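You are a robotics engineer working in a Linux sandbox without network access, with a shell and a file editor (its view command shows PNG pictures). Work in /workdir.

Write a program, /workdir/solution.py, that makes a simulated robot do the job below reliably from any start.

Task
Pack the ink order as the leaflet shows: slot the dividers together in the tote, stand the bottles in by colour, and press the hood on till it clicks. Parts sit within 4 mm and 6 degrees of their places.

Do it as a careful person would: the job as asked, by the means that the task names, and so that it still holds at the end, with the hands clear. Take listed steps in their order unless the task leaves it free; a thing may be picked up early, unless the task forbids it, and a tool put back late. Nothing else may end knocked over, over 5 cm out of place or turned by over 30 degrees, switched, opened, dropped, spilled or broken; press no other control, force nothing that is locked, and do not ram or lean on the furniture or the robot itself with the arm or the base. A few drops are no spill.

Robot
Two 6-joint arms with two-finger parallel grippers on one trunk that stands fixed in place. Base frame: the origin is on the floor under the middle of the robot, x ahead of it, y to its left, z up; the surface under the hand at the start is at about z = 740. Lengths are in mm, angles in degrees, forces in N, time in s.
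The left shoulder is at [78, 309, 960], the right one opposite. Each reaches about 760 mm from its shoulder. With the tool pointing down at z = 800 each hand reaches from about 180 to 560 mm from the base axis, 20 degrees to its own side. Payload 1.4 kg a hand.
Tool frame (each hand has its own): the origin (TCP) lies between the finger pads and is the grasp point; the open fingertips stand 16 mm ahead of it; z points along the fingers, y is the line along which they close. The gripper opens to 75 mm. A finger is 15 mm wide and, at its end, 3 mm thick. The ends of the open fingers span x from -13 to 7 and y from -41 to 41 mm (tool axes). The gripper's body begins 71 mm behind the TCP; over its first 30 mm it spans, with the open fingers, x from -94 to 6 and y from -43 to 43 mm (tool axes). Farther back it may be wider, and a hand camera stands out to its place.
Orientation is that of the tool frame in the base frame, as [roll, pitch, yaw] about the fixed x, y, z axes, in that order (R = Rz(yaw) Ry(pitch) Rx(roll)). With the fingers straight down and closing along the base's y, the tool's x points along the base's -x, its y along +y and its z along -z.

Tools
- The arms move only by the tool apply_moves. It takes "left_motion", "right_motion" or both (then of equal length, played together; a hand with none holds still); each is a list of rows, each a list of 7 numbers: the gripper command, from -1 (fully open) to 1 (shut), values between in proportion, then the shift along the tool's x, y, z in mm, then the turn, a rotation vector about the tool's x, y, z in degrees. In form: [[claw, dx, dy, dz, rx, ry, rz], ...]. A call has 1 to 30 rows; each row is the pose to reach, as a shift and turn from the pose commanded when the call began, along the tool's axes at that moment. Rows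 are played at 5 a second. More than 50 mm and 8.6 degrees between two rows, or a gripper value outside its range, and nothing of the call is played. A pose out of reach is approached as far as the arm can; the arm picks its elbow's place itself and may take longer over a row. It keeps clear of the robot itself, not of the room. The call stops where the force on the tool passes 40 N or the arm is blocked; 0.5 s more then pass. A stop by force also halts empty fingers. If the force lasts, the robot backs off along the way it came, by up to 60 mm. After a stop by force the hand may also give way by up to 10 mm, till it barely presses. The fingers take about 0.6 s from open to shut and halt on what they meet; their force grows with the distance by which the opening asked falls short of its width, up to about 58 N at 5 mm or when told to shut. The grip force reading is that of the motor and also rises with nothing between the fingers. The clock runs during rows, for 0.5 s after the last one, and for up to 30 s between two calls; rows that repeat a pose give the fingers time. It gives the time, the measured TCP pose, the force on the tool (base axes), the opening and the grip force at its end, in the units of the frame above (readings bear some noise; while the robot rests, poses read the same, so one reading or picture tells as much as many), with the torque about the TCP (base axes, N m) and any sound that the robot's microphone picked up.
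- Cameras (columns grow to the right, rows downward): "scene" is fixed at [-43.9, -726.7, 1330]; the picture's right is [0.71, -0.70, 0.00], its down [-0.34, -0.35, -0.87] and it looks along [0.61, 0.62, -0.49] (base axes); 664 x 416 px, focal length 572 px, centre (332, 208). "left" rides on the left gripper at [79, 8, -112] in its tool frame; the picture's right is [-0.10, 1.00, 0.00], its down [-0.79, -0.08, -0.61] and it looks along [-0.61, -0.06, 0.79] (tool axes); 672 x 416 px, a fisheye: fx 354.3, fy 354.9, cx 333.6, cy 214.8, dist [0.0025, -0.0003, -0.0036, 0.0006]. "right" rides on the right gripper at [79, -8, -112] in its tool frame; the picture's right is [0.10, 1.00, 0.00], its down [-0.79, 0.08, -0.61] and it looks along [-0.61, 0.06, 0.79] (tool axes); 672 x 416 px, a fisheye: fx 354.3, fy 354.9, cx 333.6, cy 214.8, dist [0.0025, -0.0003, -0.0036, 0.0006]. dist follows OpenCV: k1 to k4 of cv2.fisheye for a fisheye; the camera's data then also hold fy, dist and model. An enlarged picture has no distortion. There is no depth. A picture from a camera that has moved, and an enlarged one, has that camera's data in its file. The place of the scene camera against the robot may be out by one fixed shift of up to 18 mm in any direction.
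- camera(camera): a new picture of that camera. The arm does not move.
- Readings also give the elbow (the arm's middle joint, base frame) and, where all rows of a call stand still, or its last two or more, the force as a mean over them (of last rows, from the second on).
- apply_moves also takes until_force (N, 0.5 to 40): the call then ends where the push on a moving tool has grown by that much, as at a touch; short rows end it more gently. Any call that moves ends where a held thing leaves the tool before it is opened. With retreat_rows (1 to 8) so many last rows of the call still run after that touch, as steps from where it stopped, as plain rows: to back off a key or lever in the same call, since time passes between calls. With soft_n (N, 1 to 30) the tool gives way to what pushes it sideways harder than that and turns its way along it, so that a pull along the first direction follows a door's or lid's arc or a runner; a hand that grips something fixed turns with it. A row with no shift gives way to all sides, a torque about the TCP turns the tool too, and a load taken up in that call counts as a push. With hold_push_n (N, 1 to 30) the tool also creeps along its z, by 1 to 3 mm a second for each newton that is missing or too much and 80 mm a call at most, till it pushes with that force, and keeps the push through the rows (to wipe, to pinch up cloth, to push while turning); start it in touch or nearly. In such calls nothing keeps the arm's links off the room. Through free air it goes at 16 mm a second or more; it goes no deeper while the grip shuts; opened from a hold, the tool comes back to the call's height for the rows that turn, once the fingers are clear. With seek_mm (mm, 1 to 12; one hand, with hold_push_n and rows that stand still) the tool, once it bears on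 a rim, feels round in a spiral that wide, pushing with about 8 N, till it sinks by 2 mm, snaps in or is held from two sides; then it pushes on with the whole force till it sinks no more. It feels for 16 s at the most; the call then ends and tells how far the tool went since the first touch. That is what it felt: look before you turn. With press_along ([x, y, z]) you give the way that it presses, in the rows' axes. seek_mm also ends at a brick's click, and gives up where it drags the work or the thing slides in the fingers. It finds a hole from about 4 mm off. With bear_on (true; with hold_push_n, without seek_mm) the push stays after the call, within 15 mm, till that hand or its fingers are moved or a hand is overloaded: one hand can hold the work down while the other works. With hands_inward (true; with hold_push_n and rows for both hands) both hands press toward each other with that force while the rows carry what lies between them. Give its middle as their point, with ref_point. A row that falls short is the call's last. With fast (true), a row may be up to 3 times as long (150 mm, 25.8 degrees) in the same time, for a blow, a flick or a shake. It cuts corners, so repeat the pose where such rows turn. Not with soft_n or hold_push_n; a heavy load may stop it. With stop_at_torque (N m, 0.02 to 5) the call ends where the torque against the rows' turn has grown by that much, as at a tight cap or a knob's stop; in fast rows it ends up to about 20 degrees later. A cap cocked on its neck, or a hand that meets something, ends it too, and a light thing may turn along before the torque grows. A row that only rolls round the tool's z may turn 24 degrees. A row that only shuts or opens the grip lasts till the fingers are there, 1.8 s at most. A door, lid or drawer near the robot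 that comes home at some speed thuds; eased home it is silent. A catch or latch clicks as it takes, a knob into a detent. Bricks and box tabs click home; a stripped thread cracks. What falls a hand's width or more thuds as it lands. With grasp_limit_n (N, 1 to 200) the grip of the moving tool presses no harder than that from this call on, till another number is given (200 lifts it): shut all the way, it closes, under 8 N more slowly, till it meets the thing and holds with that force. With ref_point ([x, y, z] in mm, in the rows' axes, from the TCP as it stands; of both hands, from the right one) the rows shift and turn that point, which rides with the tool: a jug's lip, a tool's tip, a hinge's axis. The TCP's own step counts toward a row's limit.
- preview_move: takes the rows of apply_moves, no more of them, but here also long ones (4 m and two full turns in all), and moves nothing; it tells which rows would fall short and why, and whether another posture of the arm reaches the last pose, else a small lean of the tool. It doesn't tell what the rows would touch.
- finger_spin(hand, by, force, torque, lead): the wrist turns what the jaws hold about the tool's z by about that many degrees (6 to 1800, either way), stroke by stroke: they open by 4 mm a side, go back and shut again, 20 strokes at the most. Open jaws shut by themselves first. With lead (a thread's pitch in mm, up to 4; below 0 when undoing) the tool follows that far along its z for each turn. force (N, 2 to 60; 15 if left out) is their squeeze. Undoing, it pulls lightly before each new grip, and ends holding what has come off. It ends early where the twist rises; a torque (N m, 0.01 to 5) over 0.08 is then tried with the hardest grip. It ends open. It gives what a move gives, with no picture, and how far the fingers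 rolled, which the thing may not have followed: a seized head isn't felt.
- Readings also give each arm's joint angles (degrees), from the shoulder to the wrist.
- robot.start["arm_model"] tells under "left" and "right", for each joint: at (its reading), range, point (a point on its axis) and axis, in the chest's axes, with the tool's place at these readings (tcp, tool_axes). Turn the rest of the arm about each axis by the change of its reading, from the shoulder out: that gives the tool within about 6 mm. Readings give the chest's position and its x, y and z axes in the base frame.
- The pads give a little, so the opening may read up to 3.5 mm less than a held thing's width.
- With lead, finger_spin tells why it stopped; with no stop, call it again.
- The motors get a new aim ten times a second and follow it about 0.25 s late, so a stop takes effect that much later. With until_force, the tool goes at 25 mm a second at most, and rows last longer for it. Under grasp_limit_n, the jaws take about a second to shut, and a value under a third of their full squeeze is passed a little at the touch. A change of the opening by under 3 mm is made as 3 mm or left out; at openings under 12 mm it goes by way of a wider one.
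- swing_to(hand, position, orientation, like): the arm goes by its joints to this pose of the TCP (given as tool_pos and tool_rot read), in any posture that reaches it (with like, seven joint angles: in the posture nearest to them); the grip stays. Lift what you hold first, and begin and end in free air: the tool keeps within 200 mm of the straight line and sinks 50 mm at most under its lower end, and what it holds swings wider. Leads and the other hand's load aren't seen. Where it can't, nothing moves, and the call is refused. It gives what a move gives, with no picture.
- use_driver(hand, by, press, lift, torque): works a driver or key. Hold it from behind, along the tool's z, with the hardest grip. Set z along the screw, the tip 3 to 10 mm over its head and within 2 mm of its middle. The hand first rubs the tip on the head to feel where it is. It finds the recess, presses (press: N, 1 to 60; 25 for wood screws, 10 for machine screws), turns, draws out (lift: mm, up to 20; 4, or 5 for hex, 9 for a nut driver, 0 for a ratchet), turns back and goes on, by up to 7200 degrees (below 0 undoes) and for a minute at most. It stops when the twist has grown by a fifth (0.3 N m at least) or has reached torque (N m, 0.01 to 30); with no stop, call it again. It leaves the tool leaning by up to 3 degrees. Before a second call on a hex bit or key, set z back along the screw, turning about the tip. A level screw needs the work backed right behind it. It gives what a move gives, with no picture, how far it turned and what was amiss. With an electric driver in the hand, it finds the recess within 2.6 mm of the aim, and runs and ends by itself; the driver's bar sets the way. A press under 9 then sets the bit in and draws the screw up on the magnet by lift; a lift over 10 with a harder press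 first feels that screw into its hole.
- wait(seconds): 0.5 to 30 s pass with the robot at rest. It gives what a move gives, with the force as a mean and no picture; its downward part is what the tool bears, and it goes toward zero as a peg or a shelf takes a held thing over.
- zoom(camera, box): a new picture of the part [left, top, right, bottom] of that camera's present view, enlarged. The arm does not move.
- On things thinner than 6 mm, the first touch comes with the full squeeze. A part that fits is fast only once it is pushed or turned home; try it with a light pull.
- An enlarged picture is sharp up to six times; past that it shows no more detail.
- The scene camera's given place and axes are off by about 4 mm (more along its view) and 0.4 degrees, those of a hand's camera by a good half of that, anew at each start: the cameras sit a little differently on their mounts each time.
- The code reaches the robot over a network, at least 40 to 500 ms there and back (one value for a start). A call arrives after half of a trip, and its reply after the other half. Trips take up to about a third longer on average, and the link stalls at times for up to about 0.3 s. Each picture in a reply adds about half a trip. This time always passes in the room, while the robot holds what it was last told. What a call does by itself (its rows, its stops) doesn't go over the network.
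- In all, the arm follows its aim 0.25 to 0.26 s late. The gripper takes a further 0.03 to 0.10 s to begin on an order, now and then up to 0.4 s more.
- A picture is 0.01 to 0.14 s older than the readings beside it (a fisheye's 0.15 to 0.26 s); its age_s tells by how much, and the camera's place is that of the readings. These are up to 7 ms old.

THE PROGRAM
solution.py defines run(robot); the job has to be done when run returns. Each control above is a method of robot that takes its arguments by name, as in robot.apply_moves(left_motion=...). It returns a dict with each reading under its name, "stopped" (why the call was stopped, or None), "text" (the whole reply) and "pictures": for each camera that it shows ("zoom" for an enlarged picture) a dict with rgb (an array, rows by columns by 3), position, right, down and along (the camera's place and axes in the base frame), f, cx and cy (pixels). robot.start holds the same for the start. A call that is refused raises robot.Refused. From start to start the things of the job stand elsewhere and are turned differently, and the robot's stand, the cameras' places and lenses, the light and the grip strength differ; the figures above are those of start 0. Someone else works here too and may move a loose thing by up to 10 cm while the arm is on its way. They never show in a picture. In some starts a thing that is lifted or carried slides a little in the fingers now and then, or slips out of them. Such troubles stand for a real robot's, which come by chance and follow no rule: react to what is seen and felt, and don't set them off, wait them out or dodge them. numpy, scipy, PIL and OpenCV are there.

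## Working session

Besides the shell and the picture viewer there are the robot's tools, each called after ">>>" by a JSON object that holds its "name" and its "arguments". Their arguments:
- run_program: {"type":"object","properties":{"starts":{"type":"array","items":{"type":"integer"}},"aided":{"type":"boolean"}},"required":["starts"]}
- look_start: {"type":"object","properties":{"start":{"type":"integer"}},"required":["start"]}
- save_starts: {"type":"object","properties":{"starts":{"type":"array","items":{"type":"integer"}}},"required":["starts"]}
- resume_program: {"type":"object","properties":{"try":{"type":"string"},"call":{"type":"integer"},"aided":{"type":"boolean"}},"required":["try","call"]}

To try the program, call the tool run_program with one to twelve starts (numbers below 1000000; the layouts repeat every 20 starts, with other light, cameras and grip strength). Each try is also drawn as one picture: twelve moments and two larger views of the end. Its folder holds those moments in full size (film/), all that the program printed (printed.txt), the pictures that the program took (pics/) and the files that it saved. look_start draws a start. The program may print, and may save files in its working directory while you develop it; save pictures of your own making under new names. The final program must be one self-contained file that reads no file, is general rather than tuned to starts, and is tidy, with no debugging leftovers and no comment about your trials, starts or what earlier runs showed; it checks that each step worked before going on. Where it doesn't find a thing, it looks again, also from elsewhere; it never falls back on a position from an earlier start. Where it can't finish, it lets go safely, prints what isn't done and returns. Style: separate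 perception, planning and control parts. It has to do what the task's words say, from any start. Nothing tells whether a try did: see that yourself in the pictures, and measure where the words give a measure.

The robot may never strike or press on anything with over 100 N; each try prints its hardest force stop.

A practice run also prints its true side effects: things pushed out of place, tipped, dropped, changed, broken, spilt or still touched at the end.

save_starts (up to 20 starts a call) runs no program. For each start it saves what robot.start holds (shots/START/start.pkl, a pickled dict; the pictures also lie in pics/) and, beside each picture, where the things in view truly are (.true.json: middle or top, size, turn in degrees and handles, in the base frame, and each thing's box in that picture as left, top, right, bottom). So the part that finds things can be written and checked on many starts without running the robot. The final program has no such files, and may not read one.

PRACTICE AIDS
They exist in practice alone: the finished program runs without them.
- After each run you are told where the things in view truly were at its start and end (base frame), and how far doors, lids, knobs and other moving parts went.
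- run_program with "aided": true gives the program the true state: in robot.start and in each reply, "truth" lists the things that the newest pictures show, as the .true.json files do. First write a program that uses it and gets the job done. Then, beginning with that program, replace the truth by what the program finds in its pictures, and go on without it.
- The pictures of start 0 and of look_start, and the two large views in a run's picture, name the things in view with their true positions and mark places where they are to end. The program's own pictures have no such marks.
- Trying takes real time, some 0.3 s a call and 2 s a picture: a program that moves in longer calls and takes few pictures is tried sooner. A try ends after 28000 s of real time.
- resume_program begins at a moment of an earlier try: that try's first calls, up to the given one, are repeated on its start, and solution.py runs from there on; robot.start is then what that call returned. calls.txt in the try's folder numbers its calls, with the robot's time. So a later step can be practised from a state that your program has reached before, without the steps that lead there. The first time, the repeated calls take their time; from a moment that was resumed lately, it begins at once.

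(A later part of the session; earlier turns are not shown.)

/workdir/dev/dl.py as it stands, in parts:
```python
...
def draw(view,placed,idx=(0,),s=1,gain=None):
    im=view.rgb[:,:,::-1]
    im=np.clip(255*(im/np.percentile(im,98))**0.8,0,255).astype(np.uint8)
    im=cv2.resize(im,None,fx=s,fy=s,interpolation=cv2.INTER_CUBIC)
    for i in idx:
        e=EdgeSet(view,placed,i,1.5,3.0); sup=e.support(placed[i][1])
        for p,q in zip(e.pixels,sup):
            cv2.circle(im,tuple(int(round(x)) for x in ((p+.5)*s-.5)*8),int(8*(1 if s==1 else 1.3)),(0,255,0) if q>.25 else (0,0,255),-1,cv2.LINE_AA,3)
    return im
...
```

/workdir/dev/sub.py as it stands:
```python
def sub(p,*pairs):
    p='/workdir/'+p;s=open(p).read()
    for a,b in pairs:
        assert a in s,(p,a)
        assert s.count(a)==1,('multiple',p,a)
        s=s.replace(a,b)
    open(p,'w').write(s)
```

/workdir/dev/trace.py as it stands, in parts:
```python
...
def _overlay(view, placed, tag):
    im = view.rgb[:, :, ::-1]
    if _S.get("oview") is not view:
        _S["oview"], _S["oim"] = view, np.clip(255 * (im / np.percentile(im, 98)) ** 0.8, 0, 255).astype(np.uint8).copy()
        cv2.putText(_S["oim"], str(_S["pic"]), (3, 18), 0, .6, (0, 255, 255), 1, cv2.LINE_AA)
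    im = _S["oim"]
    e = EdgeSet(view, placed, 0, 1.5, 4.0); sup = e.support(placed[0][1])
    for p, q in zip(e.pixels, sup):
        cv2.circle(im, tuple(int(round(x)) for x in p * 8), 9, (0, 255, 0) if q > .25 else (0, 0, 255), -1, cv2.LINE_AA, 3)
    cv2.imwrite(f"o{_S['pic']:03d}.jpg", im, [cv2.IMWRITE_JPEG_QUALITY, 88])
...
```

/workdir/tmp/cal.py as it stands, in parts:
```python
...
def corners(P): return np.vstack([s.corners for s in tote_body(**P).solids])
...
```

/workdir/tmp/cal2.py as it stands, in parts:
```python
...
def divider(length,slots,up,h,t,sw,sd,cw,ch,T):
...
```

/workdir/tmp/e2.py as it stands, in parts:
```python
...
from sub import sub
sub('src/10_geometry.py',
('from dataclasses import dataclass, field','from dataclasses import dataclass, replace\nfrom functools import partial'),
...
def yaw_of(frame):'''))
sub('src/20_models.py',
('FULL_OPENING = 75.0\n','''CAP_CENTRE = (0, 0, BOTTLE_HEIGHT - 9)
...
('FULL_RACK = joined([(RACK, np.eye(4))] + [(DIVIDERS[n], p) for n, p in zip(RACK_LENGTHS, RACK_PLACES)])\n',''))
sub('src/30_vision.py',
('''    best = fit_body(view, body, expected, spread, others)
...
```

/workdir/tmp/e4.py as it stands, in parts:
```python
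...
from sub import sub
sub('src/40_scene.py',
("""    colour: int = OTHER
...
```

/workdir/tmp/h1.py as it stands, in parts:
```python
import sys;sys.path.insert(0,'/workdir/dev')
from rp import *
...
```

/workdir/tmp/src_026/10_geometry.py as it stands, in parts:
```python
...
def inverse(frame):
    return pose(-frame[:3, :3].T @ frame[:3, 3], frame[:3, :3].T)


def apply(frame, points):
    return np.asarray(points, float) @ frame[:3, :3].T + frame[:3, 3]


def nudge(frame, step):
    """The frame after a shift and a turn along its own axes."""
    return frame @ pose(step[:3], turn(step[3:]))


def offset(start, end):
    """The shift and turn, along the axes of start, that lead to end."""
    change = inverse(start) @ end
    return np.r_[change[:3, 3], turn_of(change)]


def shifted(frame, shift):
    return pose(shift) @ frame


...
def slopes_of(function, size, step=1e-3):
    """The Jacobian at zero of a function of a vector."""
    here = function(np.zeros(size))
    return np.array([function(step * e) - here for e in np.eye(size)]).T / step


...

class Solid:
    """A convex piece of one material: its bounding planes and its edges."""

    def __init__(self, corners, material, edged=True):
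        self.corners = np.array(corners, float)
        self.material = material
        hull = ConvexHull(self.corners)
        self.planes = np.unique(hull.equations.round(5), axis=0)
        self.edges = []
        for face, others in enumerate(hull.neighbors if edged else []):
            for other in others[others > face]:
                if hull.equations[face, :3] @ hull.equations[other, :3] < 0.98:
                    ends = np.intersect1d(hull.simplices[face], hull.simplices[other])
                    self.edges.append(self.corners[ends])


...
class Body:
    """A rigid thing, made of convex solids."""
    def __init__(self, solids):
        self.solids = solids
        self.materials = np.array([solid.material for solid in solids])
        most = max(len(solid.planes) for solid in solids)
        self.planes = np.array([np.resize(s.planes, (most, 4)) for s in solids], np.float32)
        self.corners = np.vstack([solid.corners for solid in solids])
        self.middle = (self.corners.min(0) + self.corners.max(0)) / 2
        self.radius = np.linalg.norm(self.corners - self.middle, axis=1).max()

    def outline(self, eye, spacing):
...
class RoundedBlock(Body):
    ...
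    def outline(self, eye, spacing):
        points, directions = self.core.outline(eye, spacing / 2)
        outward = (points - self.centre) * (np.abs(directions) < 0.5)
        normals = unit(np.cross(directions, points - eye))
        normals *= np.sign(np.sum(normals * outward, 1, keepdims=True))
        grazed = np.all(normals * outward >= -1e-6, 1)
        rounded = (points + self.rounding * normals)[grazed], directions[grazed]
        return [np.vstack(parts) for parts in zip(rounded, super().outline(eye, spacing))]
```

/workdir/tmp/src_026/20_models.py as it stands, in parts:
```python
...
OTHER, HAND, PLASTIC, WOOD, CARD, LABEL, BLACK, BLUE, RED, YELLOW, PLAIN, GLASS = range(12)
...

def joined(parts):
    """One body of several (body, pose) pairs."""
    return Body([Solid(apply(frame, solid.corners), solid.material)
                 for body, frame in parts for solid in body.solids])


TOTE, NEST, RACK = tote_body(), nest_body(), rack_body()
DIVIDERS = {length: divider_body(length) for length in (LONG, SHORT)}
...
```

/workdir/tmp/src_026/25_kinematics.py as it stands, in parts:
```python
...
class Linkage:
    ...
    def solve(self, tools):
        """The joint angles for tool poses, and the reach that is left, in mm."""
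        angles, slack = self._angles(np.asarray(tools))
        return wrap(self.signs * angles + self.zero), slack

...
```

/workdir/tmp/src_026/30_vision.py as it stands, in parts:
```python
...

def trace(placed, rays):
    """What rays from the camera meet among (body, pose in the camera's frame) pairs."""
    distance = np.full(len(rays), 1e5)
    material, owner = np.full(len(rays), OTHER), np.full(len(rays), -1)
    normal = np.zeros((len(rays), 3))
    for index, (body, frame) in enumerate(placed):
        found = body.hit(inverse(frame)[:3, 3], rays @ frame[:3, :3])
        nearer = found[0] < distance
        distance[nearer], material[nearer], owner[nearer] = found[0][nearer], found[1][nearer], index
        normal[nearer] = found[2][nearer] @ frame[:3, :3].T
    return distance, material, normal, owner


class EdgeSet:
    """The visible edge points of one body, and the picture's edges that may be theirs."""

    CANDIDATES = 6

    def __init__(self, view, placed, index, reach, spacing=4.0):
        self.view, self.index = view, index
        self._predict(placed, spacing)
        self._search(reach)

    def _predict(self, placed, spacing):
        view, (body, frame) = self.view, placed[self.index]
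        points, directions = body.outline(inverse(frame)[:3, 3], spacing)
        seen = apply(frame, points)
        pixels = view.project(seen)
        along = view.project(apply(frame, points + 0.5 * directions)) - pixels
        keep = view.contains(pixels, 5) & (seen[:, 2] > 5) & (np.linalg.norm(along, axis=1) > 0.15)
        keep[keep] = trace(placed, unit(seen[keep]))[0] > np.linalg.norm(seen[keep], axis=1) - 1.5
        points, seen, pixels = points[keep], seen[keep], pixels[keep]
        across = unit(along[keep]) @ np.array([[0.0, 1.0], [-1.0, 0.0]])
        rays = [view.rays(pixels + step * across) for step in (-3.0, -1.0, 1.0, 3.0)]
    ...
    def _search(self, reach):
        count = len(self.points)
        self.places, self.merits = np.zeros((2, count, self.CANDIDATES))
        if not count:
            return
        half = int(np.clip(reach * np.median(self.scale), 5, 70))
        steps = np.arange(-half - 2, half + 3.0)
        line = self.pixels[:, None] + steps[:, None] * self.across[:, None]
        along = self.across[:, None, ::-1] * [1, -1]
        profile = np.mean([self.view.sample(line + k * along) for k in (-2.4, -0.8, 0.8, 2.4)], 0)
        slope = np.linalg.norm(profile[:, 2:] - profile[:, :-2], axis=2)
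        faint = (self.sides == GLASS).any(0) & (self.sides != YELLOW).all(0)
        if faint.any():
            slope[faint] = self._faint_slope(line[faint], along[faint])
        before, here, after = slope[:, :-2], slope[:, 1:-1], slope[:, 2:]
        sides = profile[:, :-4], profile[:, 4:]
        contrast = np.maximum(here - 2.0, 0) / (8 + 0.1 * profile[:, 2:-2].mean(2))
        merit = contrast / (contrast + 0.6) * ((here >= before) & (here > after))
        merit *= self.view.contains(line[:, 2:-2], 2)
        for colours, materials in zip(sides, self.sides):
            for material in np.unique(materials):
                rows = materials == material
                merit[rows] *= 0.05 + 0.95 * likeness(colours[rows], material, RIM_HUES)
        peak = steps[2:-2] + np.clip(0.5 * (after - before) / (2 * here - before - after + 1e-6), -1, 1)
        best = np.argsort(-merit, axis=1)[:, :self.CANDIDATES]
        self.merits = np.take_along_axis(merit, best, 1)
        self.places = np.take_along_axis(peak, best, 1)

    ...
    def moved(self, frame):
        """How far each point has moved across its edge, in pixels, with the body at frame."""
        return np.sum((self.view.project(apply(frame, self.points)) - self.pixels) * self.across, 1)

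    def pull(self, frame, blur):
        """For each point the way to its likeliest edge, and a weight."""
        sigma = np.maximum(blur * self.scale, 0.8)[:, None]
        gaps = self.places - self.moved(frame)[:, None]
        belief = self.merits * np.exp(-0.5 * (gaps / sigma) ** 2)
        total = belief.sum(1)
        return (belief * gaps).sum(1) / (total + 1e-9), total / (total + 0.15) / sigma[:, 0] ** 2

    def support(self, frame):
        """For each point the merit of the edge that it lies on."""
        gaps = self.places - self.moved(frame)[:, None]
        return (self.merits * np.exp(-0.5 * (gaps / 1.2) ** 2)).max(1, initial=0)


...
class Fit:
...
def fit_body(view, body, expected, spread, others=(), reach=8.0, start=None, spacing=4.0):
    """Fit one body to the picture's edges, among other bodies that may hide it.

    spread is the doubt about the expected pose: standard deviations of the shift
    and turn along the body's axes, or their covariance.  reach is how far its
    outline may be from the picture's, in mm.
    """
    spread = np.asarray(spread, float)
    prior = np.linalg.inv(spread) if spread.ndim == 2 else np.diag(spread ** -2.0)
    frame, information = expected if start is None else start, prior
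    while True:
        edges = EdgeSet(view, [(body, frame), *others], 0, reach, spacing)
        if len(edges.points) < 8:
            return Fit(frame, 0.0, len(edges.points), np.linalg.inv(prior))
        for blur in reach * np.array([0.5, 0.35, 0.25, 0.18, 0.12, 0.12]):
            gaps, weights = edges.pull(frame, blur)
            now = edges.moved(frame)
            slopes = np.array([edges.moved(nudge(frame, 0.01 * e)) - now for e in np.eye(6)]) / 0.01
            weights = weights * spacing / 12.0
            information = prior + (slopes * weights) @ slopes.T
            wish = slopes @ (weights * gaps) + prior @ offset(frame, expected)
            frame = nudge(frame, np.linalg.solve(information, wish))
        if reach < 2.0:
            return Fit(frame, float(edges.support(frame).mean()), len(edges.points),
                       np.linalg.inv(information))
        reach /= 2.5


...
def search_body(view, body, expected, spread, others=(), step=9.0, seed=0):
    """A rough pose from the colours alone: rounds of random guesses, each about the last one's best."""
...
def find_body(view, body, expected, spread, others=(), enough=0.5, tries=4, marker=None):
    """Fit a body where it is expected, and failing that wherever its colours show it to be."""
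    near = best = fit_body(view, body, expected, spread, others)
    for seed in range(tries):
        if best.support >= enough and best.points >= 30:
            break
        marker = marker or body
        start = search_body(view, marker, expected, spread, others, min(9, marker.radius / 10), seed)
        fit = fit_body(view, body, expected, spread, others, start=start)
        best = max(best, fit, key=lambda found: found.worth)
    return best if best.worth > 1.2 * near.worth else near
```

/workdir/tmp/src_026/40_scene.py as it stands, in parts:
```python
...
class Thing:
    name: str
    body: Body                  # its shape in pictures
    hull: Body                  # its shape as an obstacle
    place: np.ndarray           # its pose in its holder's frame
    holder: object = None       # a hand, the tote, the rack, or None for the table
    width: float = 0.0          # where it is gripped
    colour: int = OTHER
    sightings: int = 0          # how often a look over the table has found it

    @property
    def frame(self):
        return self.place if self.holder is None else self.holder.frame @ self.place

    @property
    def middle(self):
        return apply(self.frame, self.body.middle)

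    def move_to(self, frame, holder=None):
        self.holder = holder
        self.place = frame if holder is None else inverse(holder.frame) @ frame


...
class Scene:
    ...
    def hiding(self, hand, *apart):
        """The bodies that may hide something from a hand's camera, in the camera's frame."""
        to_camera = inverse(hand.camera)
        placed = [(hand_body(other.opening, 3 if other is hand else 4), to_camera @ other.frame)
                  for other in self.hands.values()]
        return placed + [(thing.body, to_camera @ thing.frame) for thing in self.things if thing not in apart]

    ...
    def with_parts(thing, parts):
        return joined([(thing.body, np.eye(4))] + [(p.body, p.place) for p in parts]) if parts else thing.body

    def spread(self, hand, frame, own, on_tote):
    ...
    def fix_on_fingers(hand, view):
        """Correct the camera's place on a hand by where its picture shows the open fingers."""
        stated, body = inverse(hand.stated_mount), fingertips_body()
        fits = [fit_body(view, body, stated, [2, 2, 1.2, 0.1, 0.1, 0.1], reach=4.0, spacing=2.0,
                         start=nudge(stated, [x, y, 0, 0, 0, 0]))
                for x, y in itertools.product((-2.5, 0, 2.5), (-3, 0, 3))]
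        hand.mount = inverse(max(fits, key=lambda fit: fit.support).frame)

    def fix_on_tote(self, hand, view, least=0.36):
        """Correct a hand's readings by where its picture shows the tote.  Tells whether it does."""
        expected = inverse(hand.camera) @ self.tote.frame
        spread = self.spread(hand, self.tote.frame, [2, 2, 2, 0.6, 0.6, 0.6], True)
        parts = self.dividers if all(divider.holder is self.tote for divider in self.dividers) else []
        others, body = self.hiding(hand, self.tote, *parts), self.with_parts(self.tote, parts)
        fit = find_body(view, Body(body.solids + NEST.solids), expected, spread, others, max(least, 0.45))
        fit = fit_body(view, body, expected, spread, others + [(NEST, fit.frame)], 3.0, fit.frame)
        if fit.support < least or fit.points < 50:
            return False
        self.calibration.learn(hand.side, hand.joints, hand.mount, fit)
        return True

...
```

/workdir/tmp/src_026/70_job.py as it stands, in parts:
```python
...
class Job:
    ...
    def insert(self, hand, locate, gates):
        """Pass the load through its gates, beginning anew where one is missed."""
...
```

View /workdir/tmp/a.png

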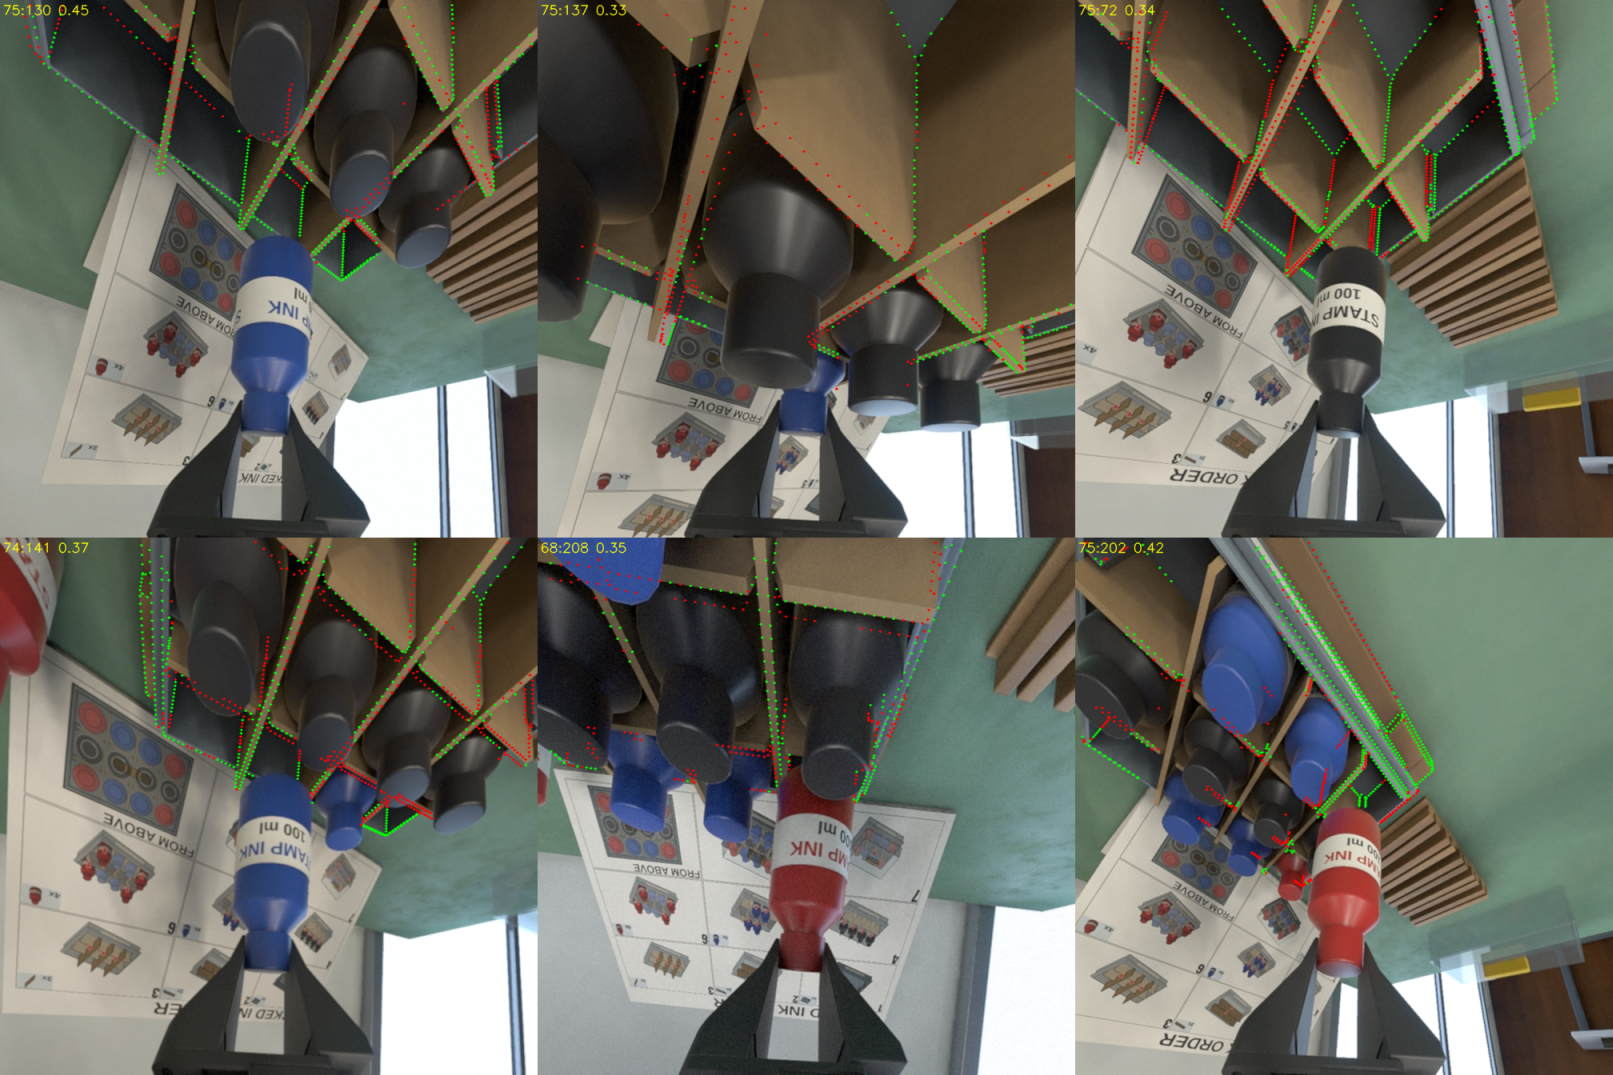

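```bash
cd /workdir && export OMP_NUM_THREADS=1 && cat > tmp/e1.py <<'E'
import sys;sys.path.insert(0,'/workdir/dev')
from sub import sub
sub('src/20_models.py',('''def joined(parts):
    """One body of several (body, pose) pairs."""
    return Body([Solid(apply(frame, solid.corners), solid.material)
                 for body, frame in parts for solid in body.solids])


''',''))
sub('src/10_geometry.py',('''        return [np.vstack(parts) for parts in zip(rounded, super().outline(eye, spacing))]
''','''        return [np.vstack(parts) for parts in zip(rounded, super().outline(eye, spacing))]


class Group:
    """Several (body, pose) pairs that are seen as one body."""

    def __init__(self, parts):
        self.parts = parts
        self.corners = np.vstack([apply(frame, body.corners) for body, frame in parts])
        self.middle, self.radius = bounding_ball(self.corners)

    def outline(self, eye, spacing):
        lines = [(frame, *body.outline(apply(inverse(frame), eye), spacing)) for body, frame in self.parts]
        return (np.vstack([apply(frame, points) for frame, points, _ in lines]),
                np.vstack([directions @ frame[:3, :3].T for frame, _, directions in lines]))

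    def hit(self, eye, rays):
        return trace([(body, shifted(frame, -eye)) for body, frame in self.parts], rays)[:3]


def trace(placed, rays):
    """What rays from the origin meet among (body, pose) pairs: distance, material, normal and index."""
    distance = np.full(len(rays), 1e5)
    material, owner = np.full(len(rays), OTHER), np.full(len(rays), -1)
    normal = np.zeros((len(rays), 3))
    for index, (body, frame) in enumerate(placed):
        found = body.hit(inverse(frame)[:3, 3], rays @ frame[:3, :3])
        nearer = found[0] < distance
        distance[nearer], material[nearer], owner[nearer] = found[0][nearer], found[1][nearer], index
        normal[nearer] = found[2][nearer] @ frame[:3, :3].T
    return distance, material, normal, owner
'''),
('''        self.middle = (self.corners.min(0) + self.corners.max(0)) / 2
        self.radius = np.linalg.norm(self.corners - self.middle, axis=1).max()
''','''        self.middle, self.radius = bounding_ball(self.corners)
'''),
('''class Solid:''','''def bounding_ball(points):
    middle = (points.min(0) + points.max(0)) / 2
    return middle, np.linalg.norm(points - middle, axis=1).max()


class Solid:'''))
s=open('/workdir/src/30_vision.py').read()
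a=s.index('def trace(placed');b=s.index('class EdgeSet')
open('/workdir/src/30_vision.py','w').write(s[:a]+s[b:])
sub('src/30_vision.py',
('''    CANDIDATES = 6

''',''),
('''        count = len(self.points)
        self.places, self.merits = np.zeros((2, count, self.CANDIDATES))
        if not count:
            return
''','''        candidates = max(6, int(0.8 * reach))
        self.places, self.merits = np.zeros((2, len(self.points), candidates))
        if not len(self.points):
            return
'''),
('[:, :self.CANDIDATES]','[:, :candidates]'),
('''    def pull(self, frame, blur):
        """For each point the way to its likeliest edge, and a weight."""
        sigma = np.maximum(blur * self.scale, 0.8)[:, None]
        gaps = self.places - self.moved(frame)[:, None]
        belief = self.merits * np.exp(-0.5 * (gaps / sigma) ** 2)
        total = belief.sum(1)
        return (belief * gaps).sum(1) / (total + 1e-9), total / (total + 0.15) / sigma[:, 0] ** 2

    def support(self, frame):
        """For each point the merit of the edge that it lies on."""
        gaps = self.places - self.moved(frame)[:, None]
        return (self.merits * np.exp(-0.5 * (gaps / 1.2) ** 2)).max(1, initial=0)
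''','''    def slopes(self, frame):
        """How fast the points move as the body shifts and turns."""
        return slopes_of(lambda step: self.moved(nudge(frame, step)), 6, 0.01).T

    def equations(self, moved, slopes, blur):
        """The normal equations for a step that takes the points to their likeliest edges."""
        sigma = np.maximum(blur * self.scale, 0.8)
        gaps = self.places - moved[..., None]
        belief = self.merits * np.exp(-0.5 * (gaps / sigma[:, None]) ** 2)
        total = belief.sum(-1)
        weights = total / (total + 0.15) / sigma ** 2 * self.spacing / 12.0
        return (slopes * weights[..., None, :]) @ slopes.T, (weights * (belief * gaps).sum(-1) / (total + 1e-9)) @ slopes.T

    def support(self, moved, blur=0.0):
        """For each point the merit of the edge that it lies on."""
        gaps = (self.places - moved[..., None]) / np.maximum(blur * self.scale, 1.2)[:, None]
        return (self.merits * np.exp(-0.5 * gaps ** 2)).max(-1, initial=0)
'''),
('''        self.view, self.index = view, index
        self._predict(placed, spacing)''','''        self.view, self.index, self.spacing = view, index, spacing
        self._predict(placed)'''),
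('def _predict(self, placed, spacing):','def _predict(self, placed):'),
('body.outline(inverse(frame)[:3, 3], spacing)','body.outline(inverse(frame)[:3, 3], self.spacing)'),
('''    spread is the doubt about the expected pose: standard deviations of the shift
    and turn along the body's axes, or their covariance.  reach is how far its
    outline may be from the picture's, in mm.
    """
    spread = np.asarray(spread, float)
    prior = np.linalg.inv(spread) if spread.ndim == 2 else np.diag(spread ** -2.0)
''','''    spread is the covariance of the expected pose's shift and turn along the body's
    axes.  reach is how far its outline may be from the picture's, in mm.
    """
    prior = np.linalg.inv(spread)
'''),
('''            return Fit(frame, 0.0, len(edges.points), np.linalg.inv(prior))''','''            return Fit(frame, 0.0, len(edges.points), spread)'''),
('''            gaps, weights = edges.pull(frame, blur)
            now = edges.moved(frame)
            slopes = np.array([edges.moved(nudge(frame, 0.01 * e)) - now for e in np.eye(6)]) / 0.01
            weights = weights * spacing / 12.0
            information = prior + (slopes * weights) @ slopes.T
            wish = slopes @ (weights * gaps) + prior @ offset(frame, expected)
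            frame = nudge(frame, np.linalg.solve(information, wish))
        if reach < 2.0:
            return Fit(frame, float(edges.support(frame).mean()), len(edges.points),
                       np.linalg.inv(information))
        reach /= 2.5
''','''            information, wish = edges.equations(edges.moved(frame), edges.slopes(frame), blur)
            frame = nudge(frame, np.linalg.solve(information + prior, wish + prior @ offset(frame, expected)))
        if reach < 2.0:
            return Fit(frame, float(edges.support(edges.moved(frame)).mean()), len(edges.points),
                       np.linalg.inv(information + prior))
        reach /= 2.5


def fits_around(view, body, expected, spread, others, centre):
    """Fits from the few best poses that many random guesses about a centre slide to."""
    edges = EdgeSet(view, [(body, centre), *others], 0, 18.0, 5.0)
    if len(edges.points) < 8:
        return []
    prior, slopes, home = np.linalg.inv(spread), edges.slopes(centre), offset(centre, expected)
    sizes = np.geomspace(0.25, 1.6, 60)[:, None]
    steps = sizes * np.random.default_rng(0).multivariate_normal(np.zeros(6), spread, len(sizes))
    for blur in (3.5, 2.8, 2.2, 1.7, 1.3, 1.0, 1.0):
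        information, wish = edges.equations(steps @ slopes, slopes, blur)
        steps += np.linalg.solve(information + prior, (wish + (home - steps) @ prior)[..., None])[..., 0]
    scores = edges.support(steps @ slopes, 1.0).sum(1) - 0.5 * np.sum((steps - home) @ prior * (steps - home), 1)
    chosen = []
    for step in steps[np.argsort(-scores)]:
        if all(np.abs((step - other) @ slopes / edges.scale).max() > 3 for other in chosen):
            chosen.append(step)
    return [fit_body(view, body, expected, spread, others, 4.0, nudge(centre, step)) for step in chosen[:3]]
'''),
('''    frame, information = expected if start is None else start, prior
''','''    frame = expected if start is None else start
'''),
('''    spread = np.asarray(spread, float)
    cloud = spread if spread.ndim == 2 else np.diag(spread ** 2)
    prior, mean = np.linalg.inv(cloud), np.zeros(6)
''','''    prior, cloud, mean = np.linalg.inv(spread), spread, np.zeros(6)
'''),
('''    """Fit a body where it is expected, and failing that wherever its colours show it to be."""
    near = best = fit_body(view, body, expected, spread, others)
    for seed in range(tries):
        if best.support >= enough and best.points >= 30:
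            break
        marker = marker or body
        start = search_body(view, marker, expected, spread, others, min(9, marker.radius / 10), seed)
        fit = fit_body(view, body, expected, spread, others, start=start)
        best = max(best, fit, key=lambda found: found.worth)
    return best if best.worth > 1.2 * near.worth else near
''','''    """Fit a body near where it is expected, and failing that wherever its colours show it to be."""
    near = best = fit_body(view, body, expected, spread, others)
    marker, fits = marker or body, []
    for seed in range(tries):
        if seed == 0:
            fits = fits_around(view, body, expected, spread, others, expected)
        elif best.support < enough or best.points < 30:
            start = search_body(view, marker, expected, spread, others, min(9, marker.radius / 10), seed)
            fits = [fit_body(view, body, expected, spread, others, start=start),
                    *fits_around(view, body, expected, spread / 4, others, start)]
        best = max([best, *fits], key=lambda found: found.worth)
    return best if best.worth > 1.08 * near.worth else near
'''))
sub('src/40_scene.py',
('''        return joined([(thing.body, np.eye(4))] + [(p.body, p.place) for p in parts]) if parts else thing.body
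''','''        return Group([(thing.body, np.eye(4))] + [(part.body, part.place) for part in parts])
'''),
('''        fits = [fit_body(view, body, stated, [2, 2, 1.2, 0.1, 0.1, 0.1], reach=4.0, spacing=2.0,
''','''        fits = [fit_body(view, body, stated, np.diag([2, 2, 1.2, 0.1, 0.1, 0.1]) ** 2, reach=4.0, spacing=2.0,
'''),
('''        parts = self.dividers if all(divider.holder is self.tote for divider in self.dividers) else []
        others, body = self.hiding(hand, self.tote, *parts), self.with_parts(self.tote, parts)
        fit = find_body(view, Body(body.solids + NEST.solids), expected, spread, others, max(least, 0.45))
        fit = fit_body(view, body, expected, spread, others + [(NEST, fit.frame)], 3.0, fit.frame)
''','''        parts = [thing for thing in self.things if thing.holder is self.tote and thing.settled]
        others, body = self.hiding(hand, self.tote, *parts), self.with_parts(self.tote, parts)
        fit = find_body(view, Group(body.parts + [(NEST, np.eye(4))]), expected, spread, others, max(least, 0.45))
        fit = fit_body(view, body, expected, spread, others + [(NEST, fit.frame)], 3.0, fit.frame)
'''),
('''    sightings: int = 0          # how often a look over the table has found it
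''','''    sightings: int = 0          # how often a look over the table has found it
    settled: bool = False       # whether it is known to rest in its place in the tote
'''))
E
python tmp/e1.py && sed -i 's/sup=e.support(placed\[i\]\[1\])/sup=e.support(e.moved(placed[i][1]))/' dev/dl.py && sed -i 's/sup = e.support(placed\[0\]\[1\])/sup = e.support(e.moved(placed[0][1]))/' dev/trace.py && grep -n "place = seat\|\.solids\|joined" src/*.py dev/*.py | head -30
```

```text
src/10_geometry.py:133:        self.solids = solids
src/10_geometry.py:143:        for start, end in (edge for solid in self.solids for edge in solid.edges):
src/70_job.py:314:                divider.place = seat
src/70_job.py:403:        bottle.place = seat
dev/dl.py:44:                corners=lambda b:np.vstack([s.corners for s in b.solids]);C=corners(B);E=[];o=0
dev/dl.py:45:                for s in B.solids:
```

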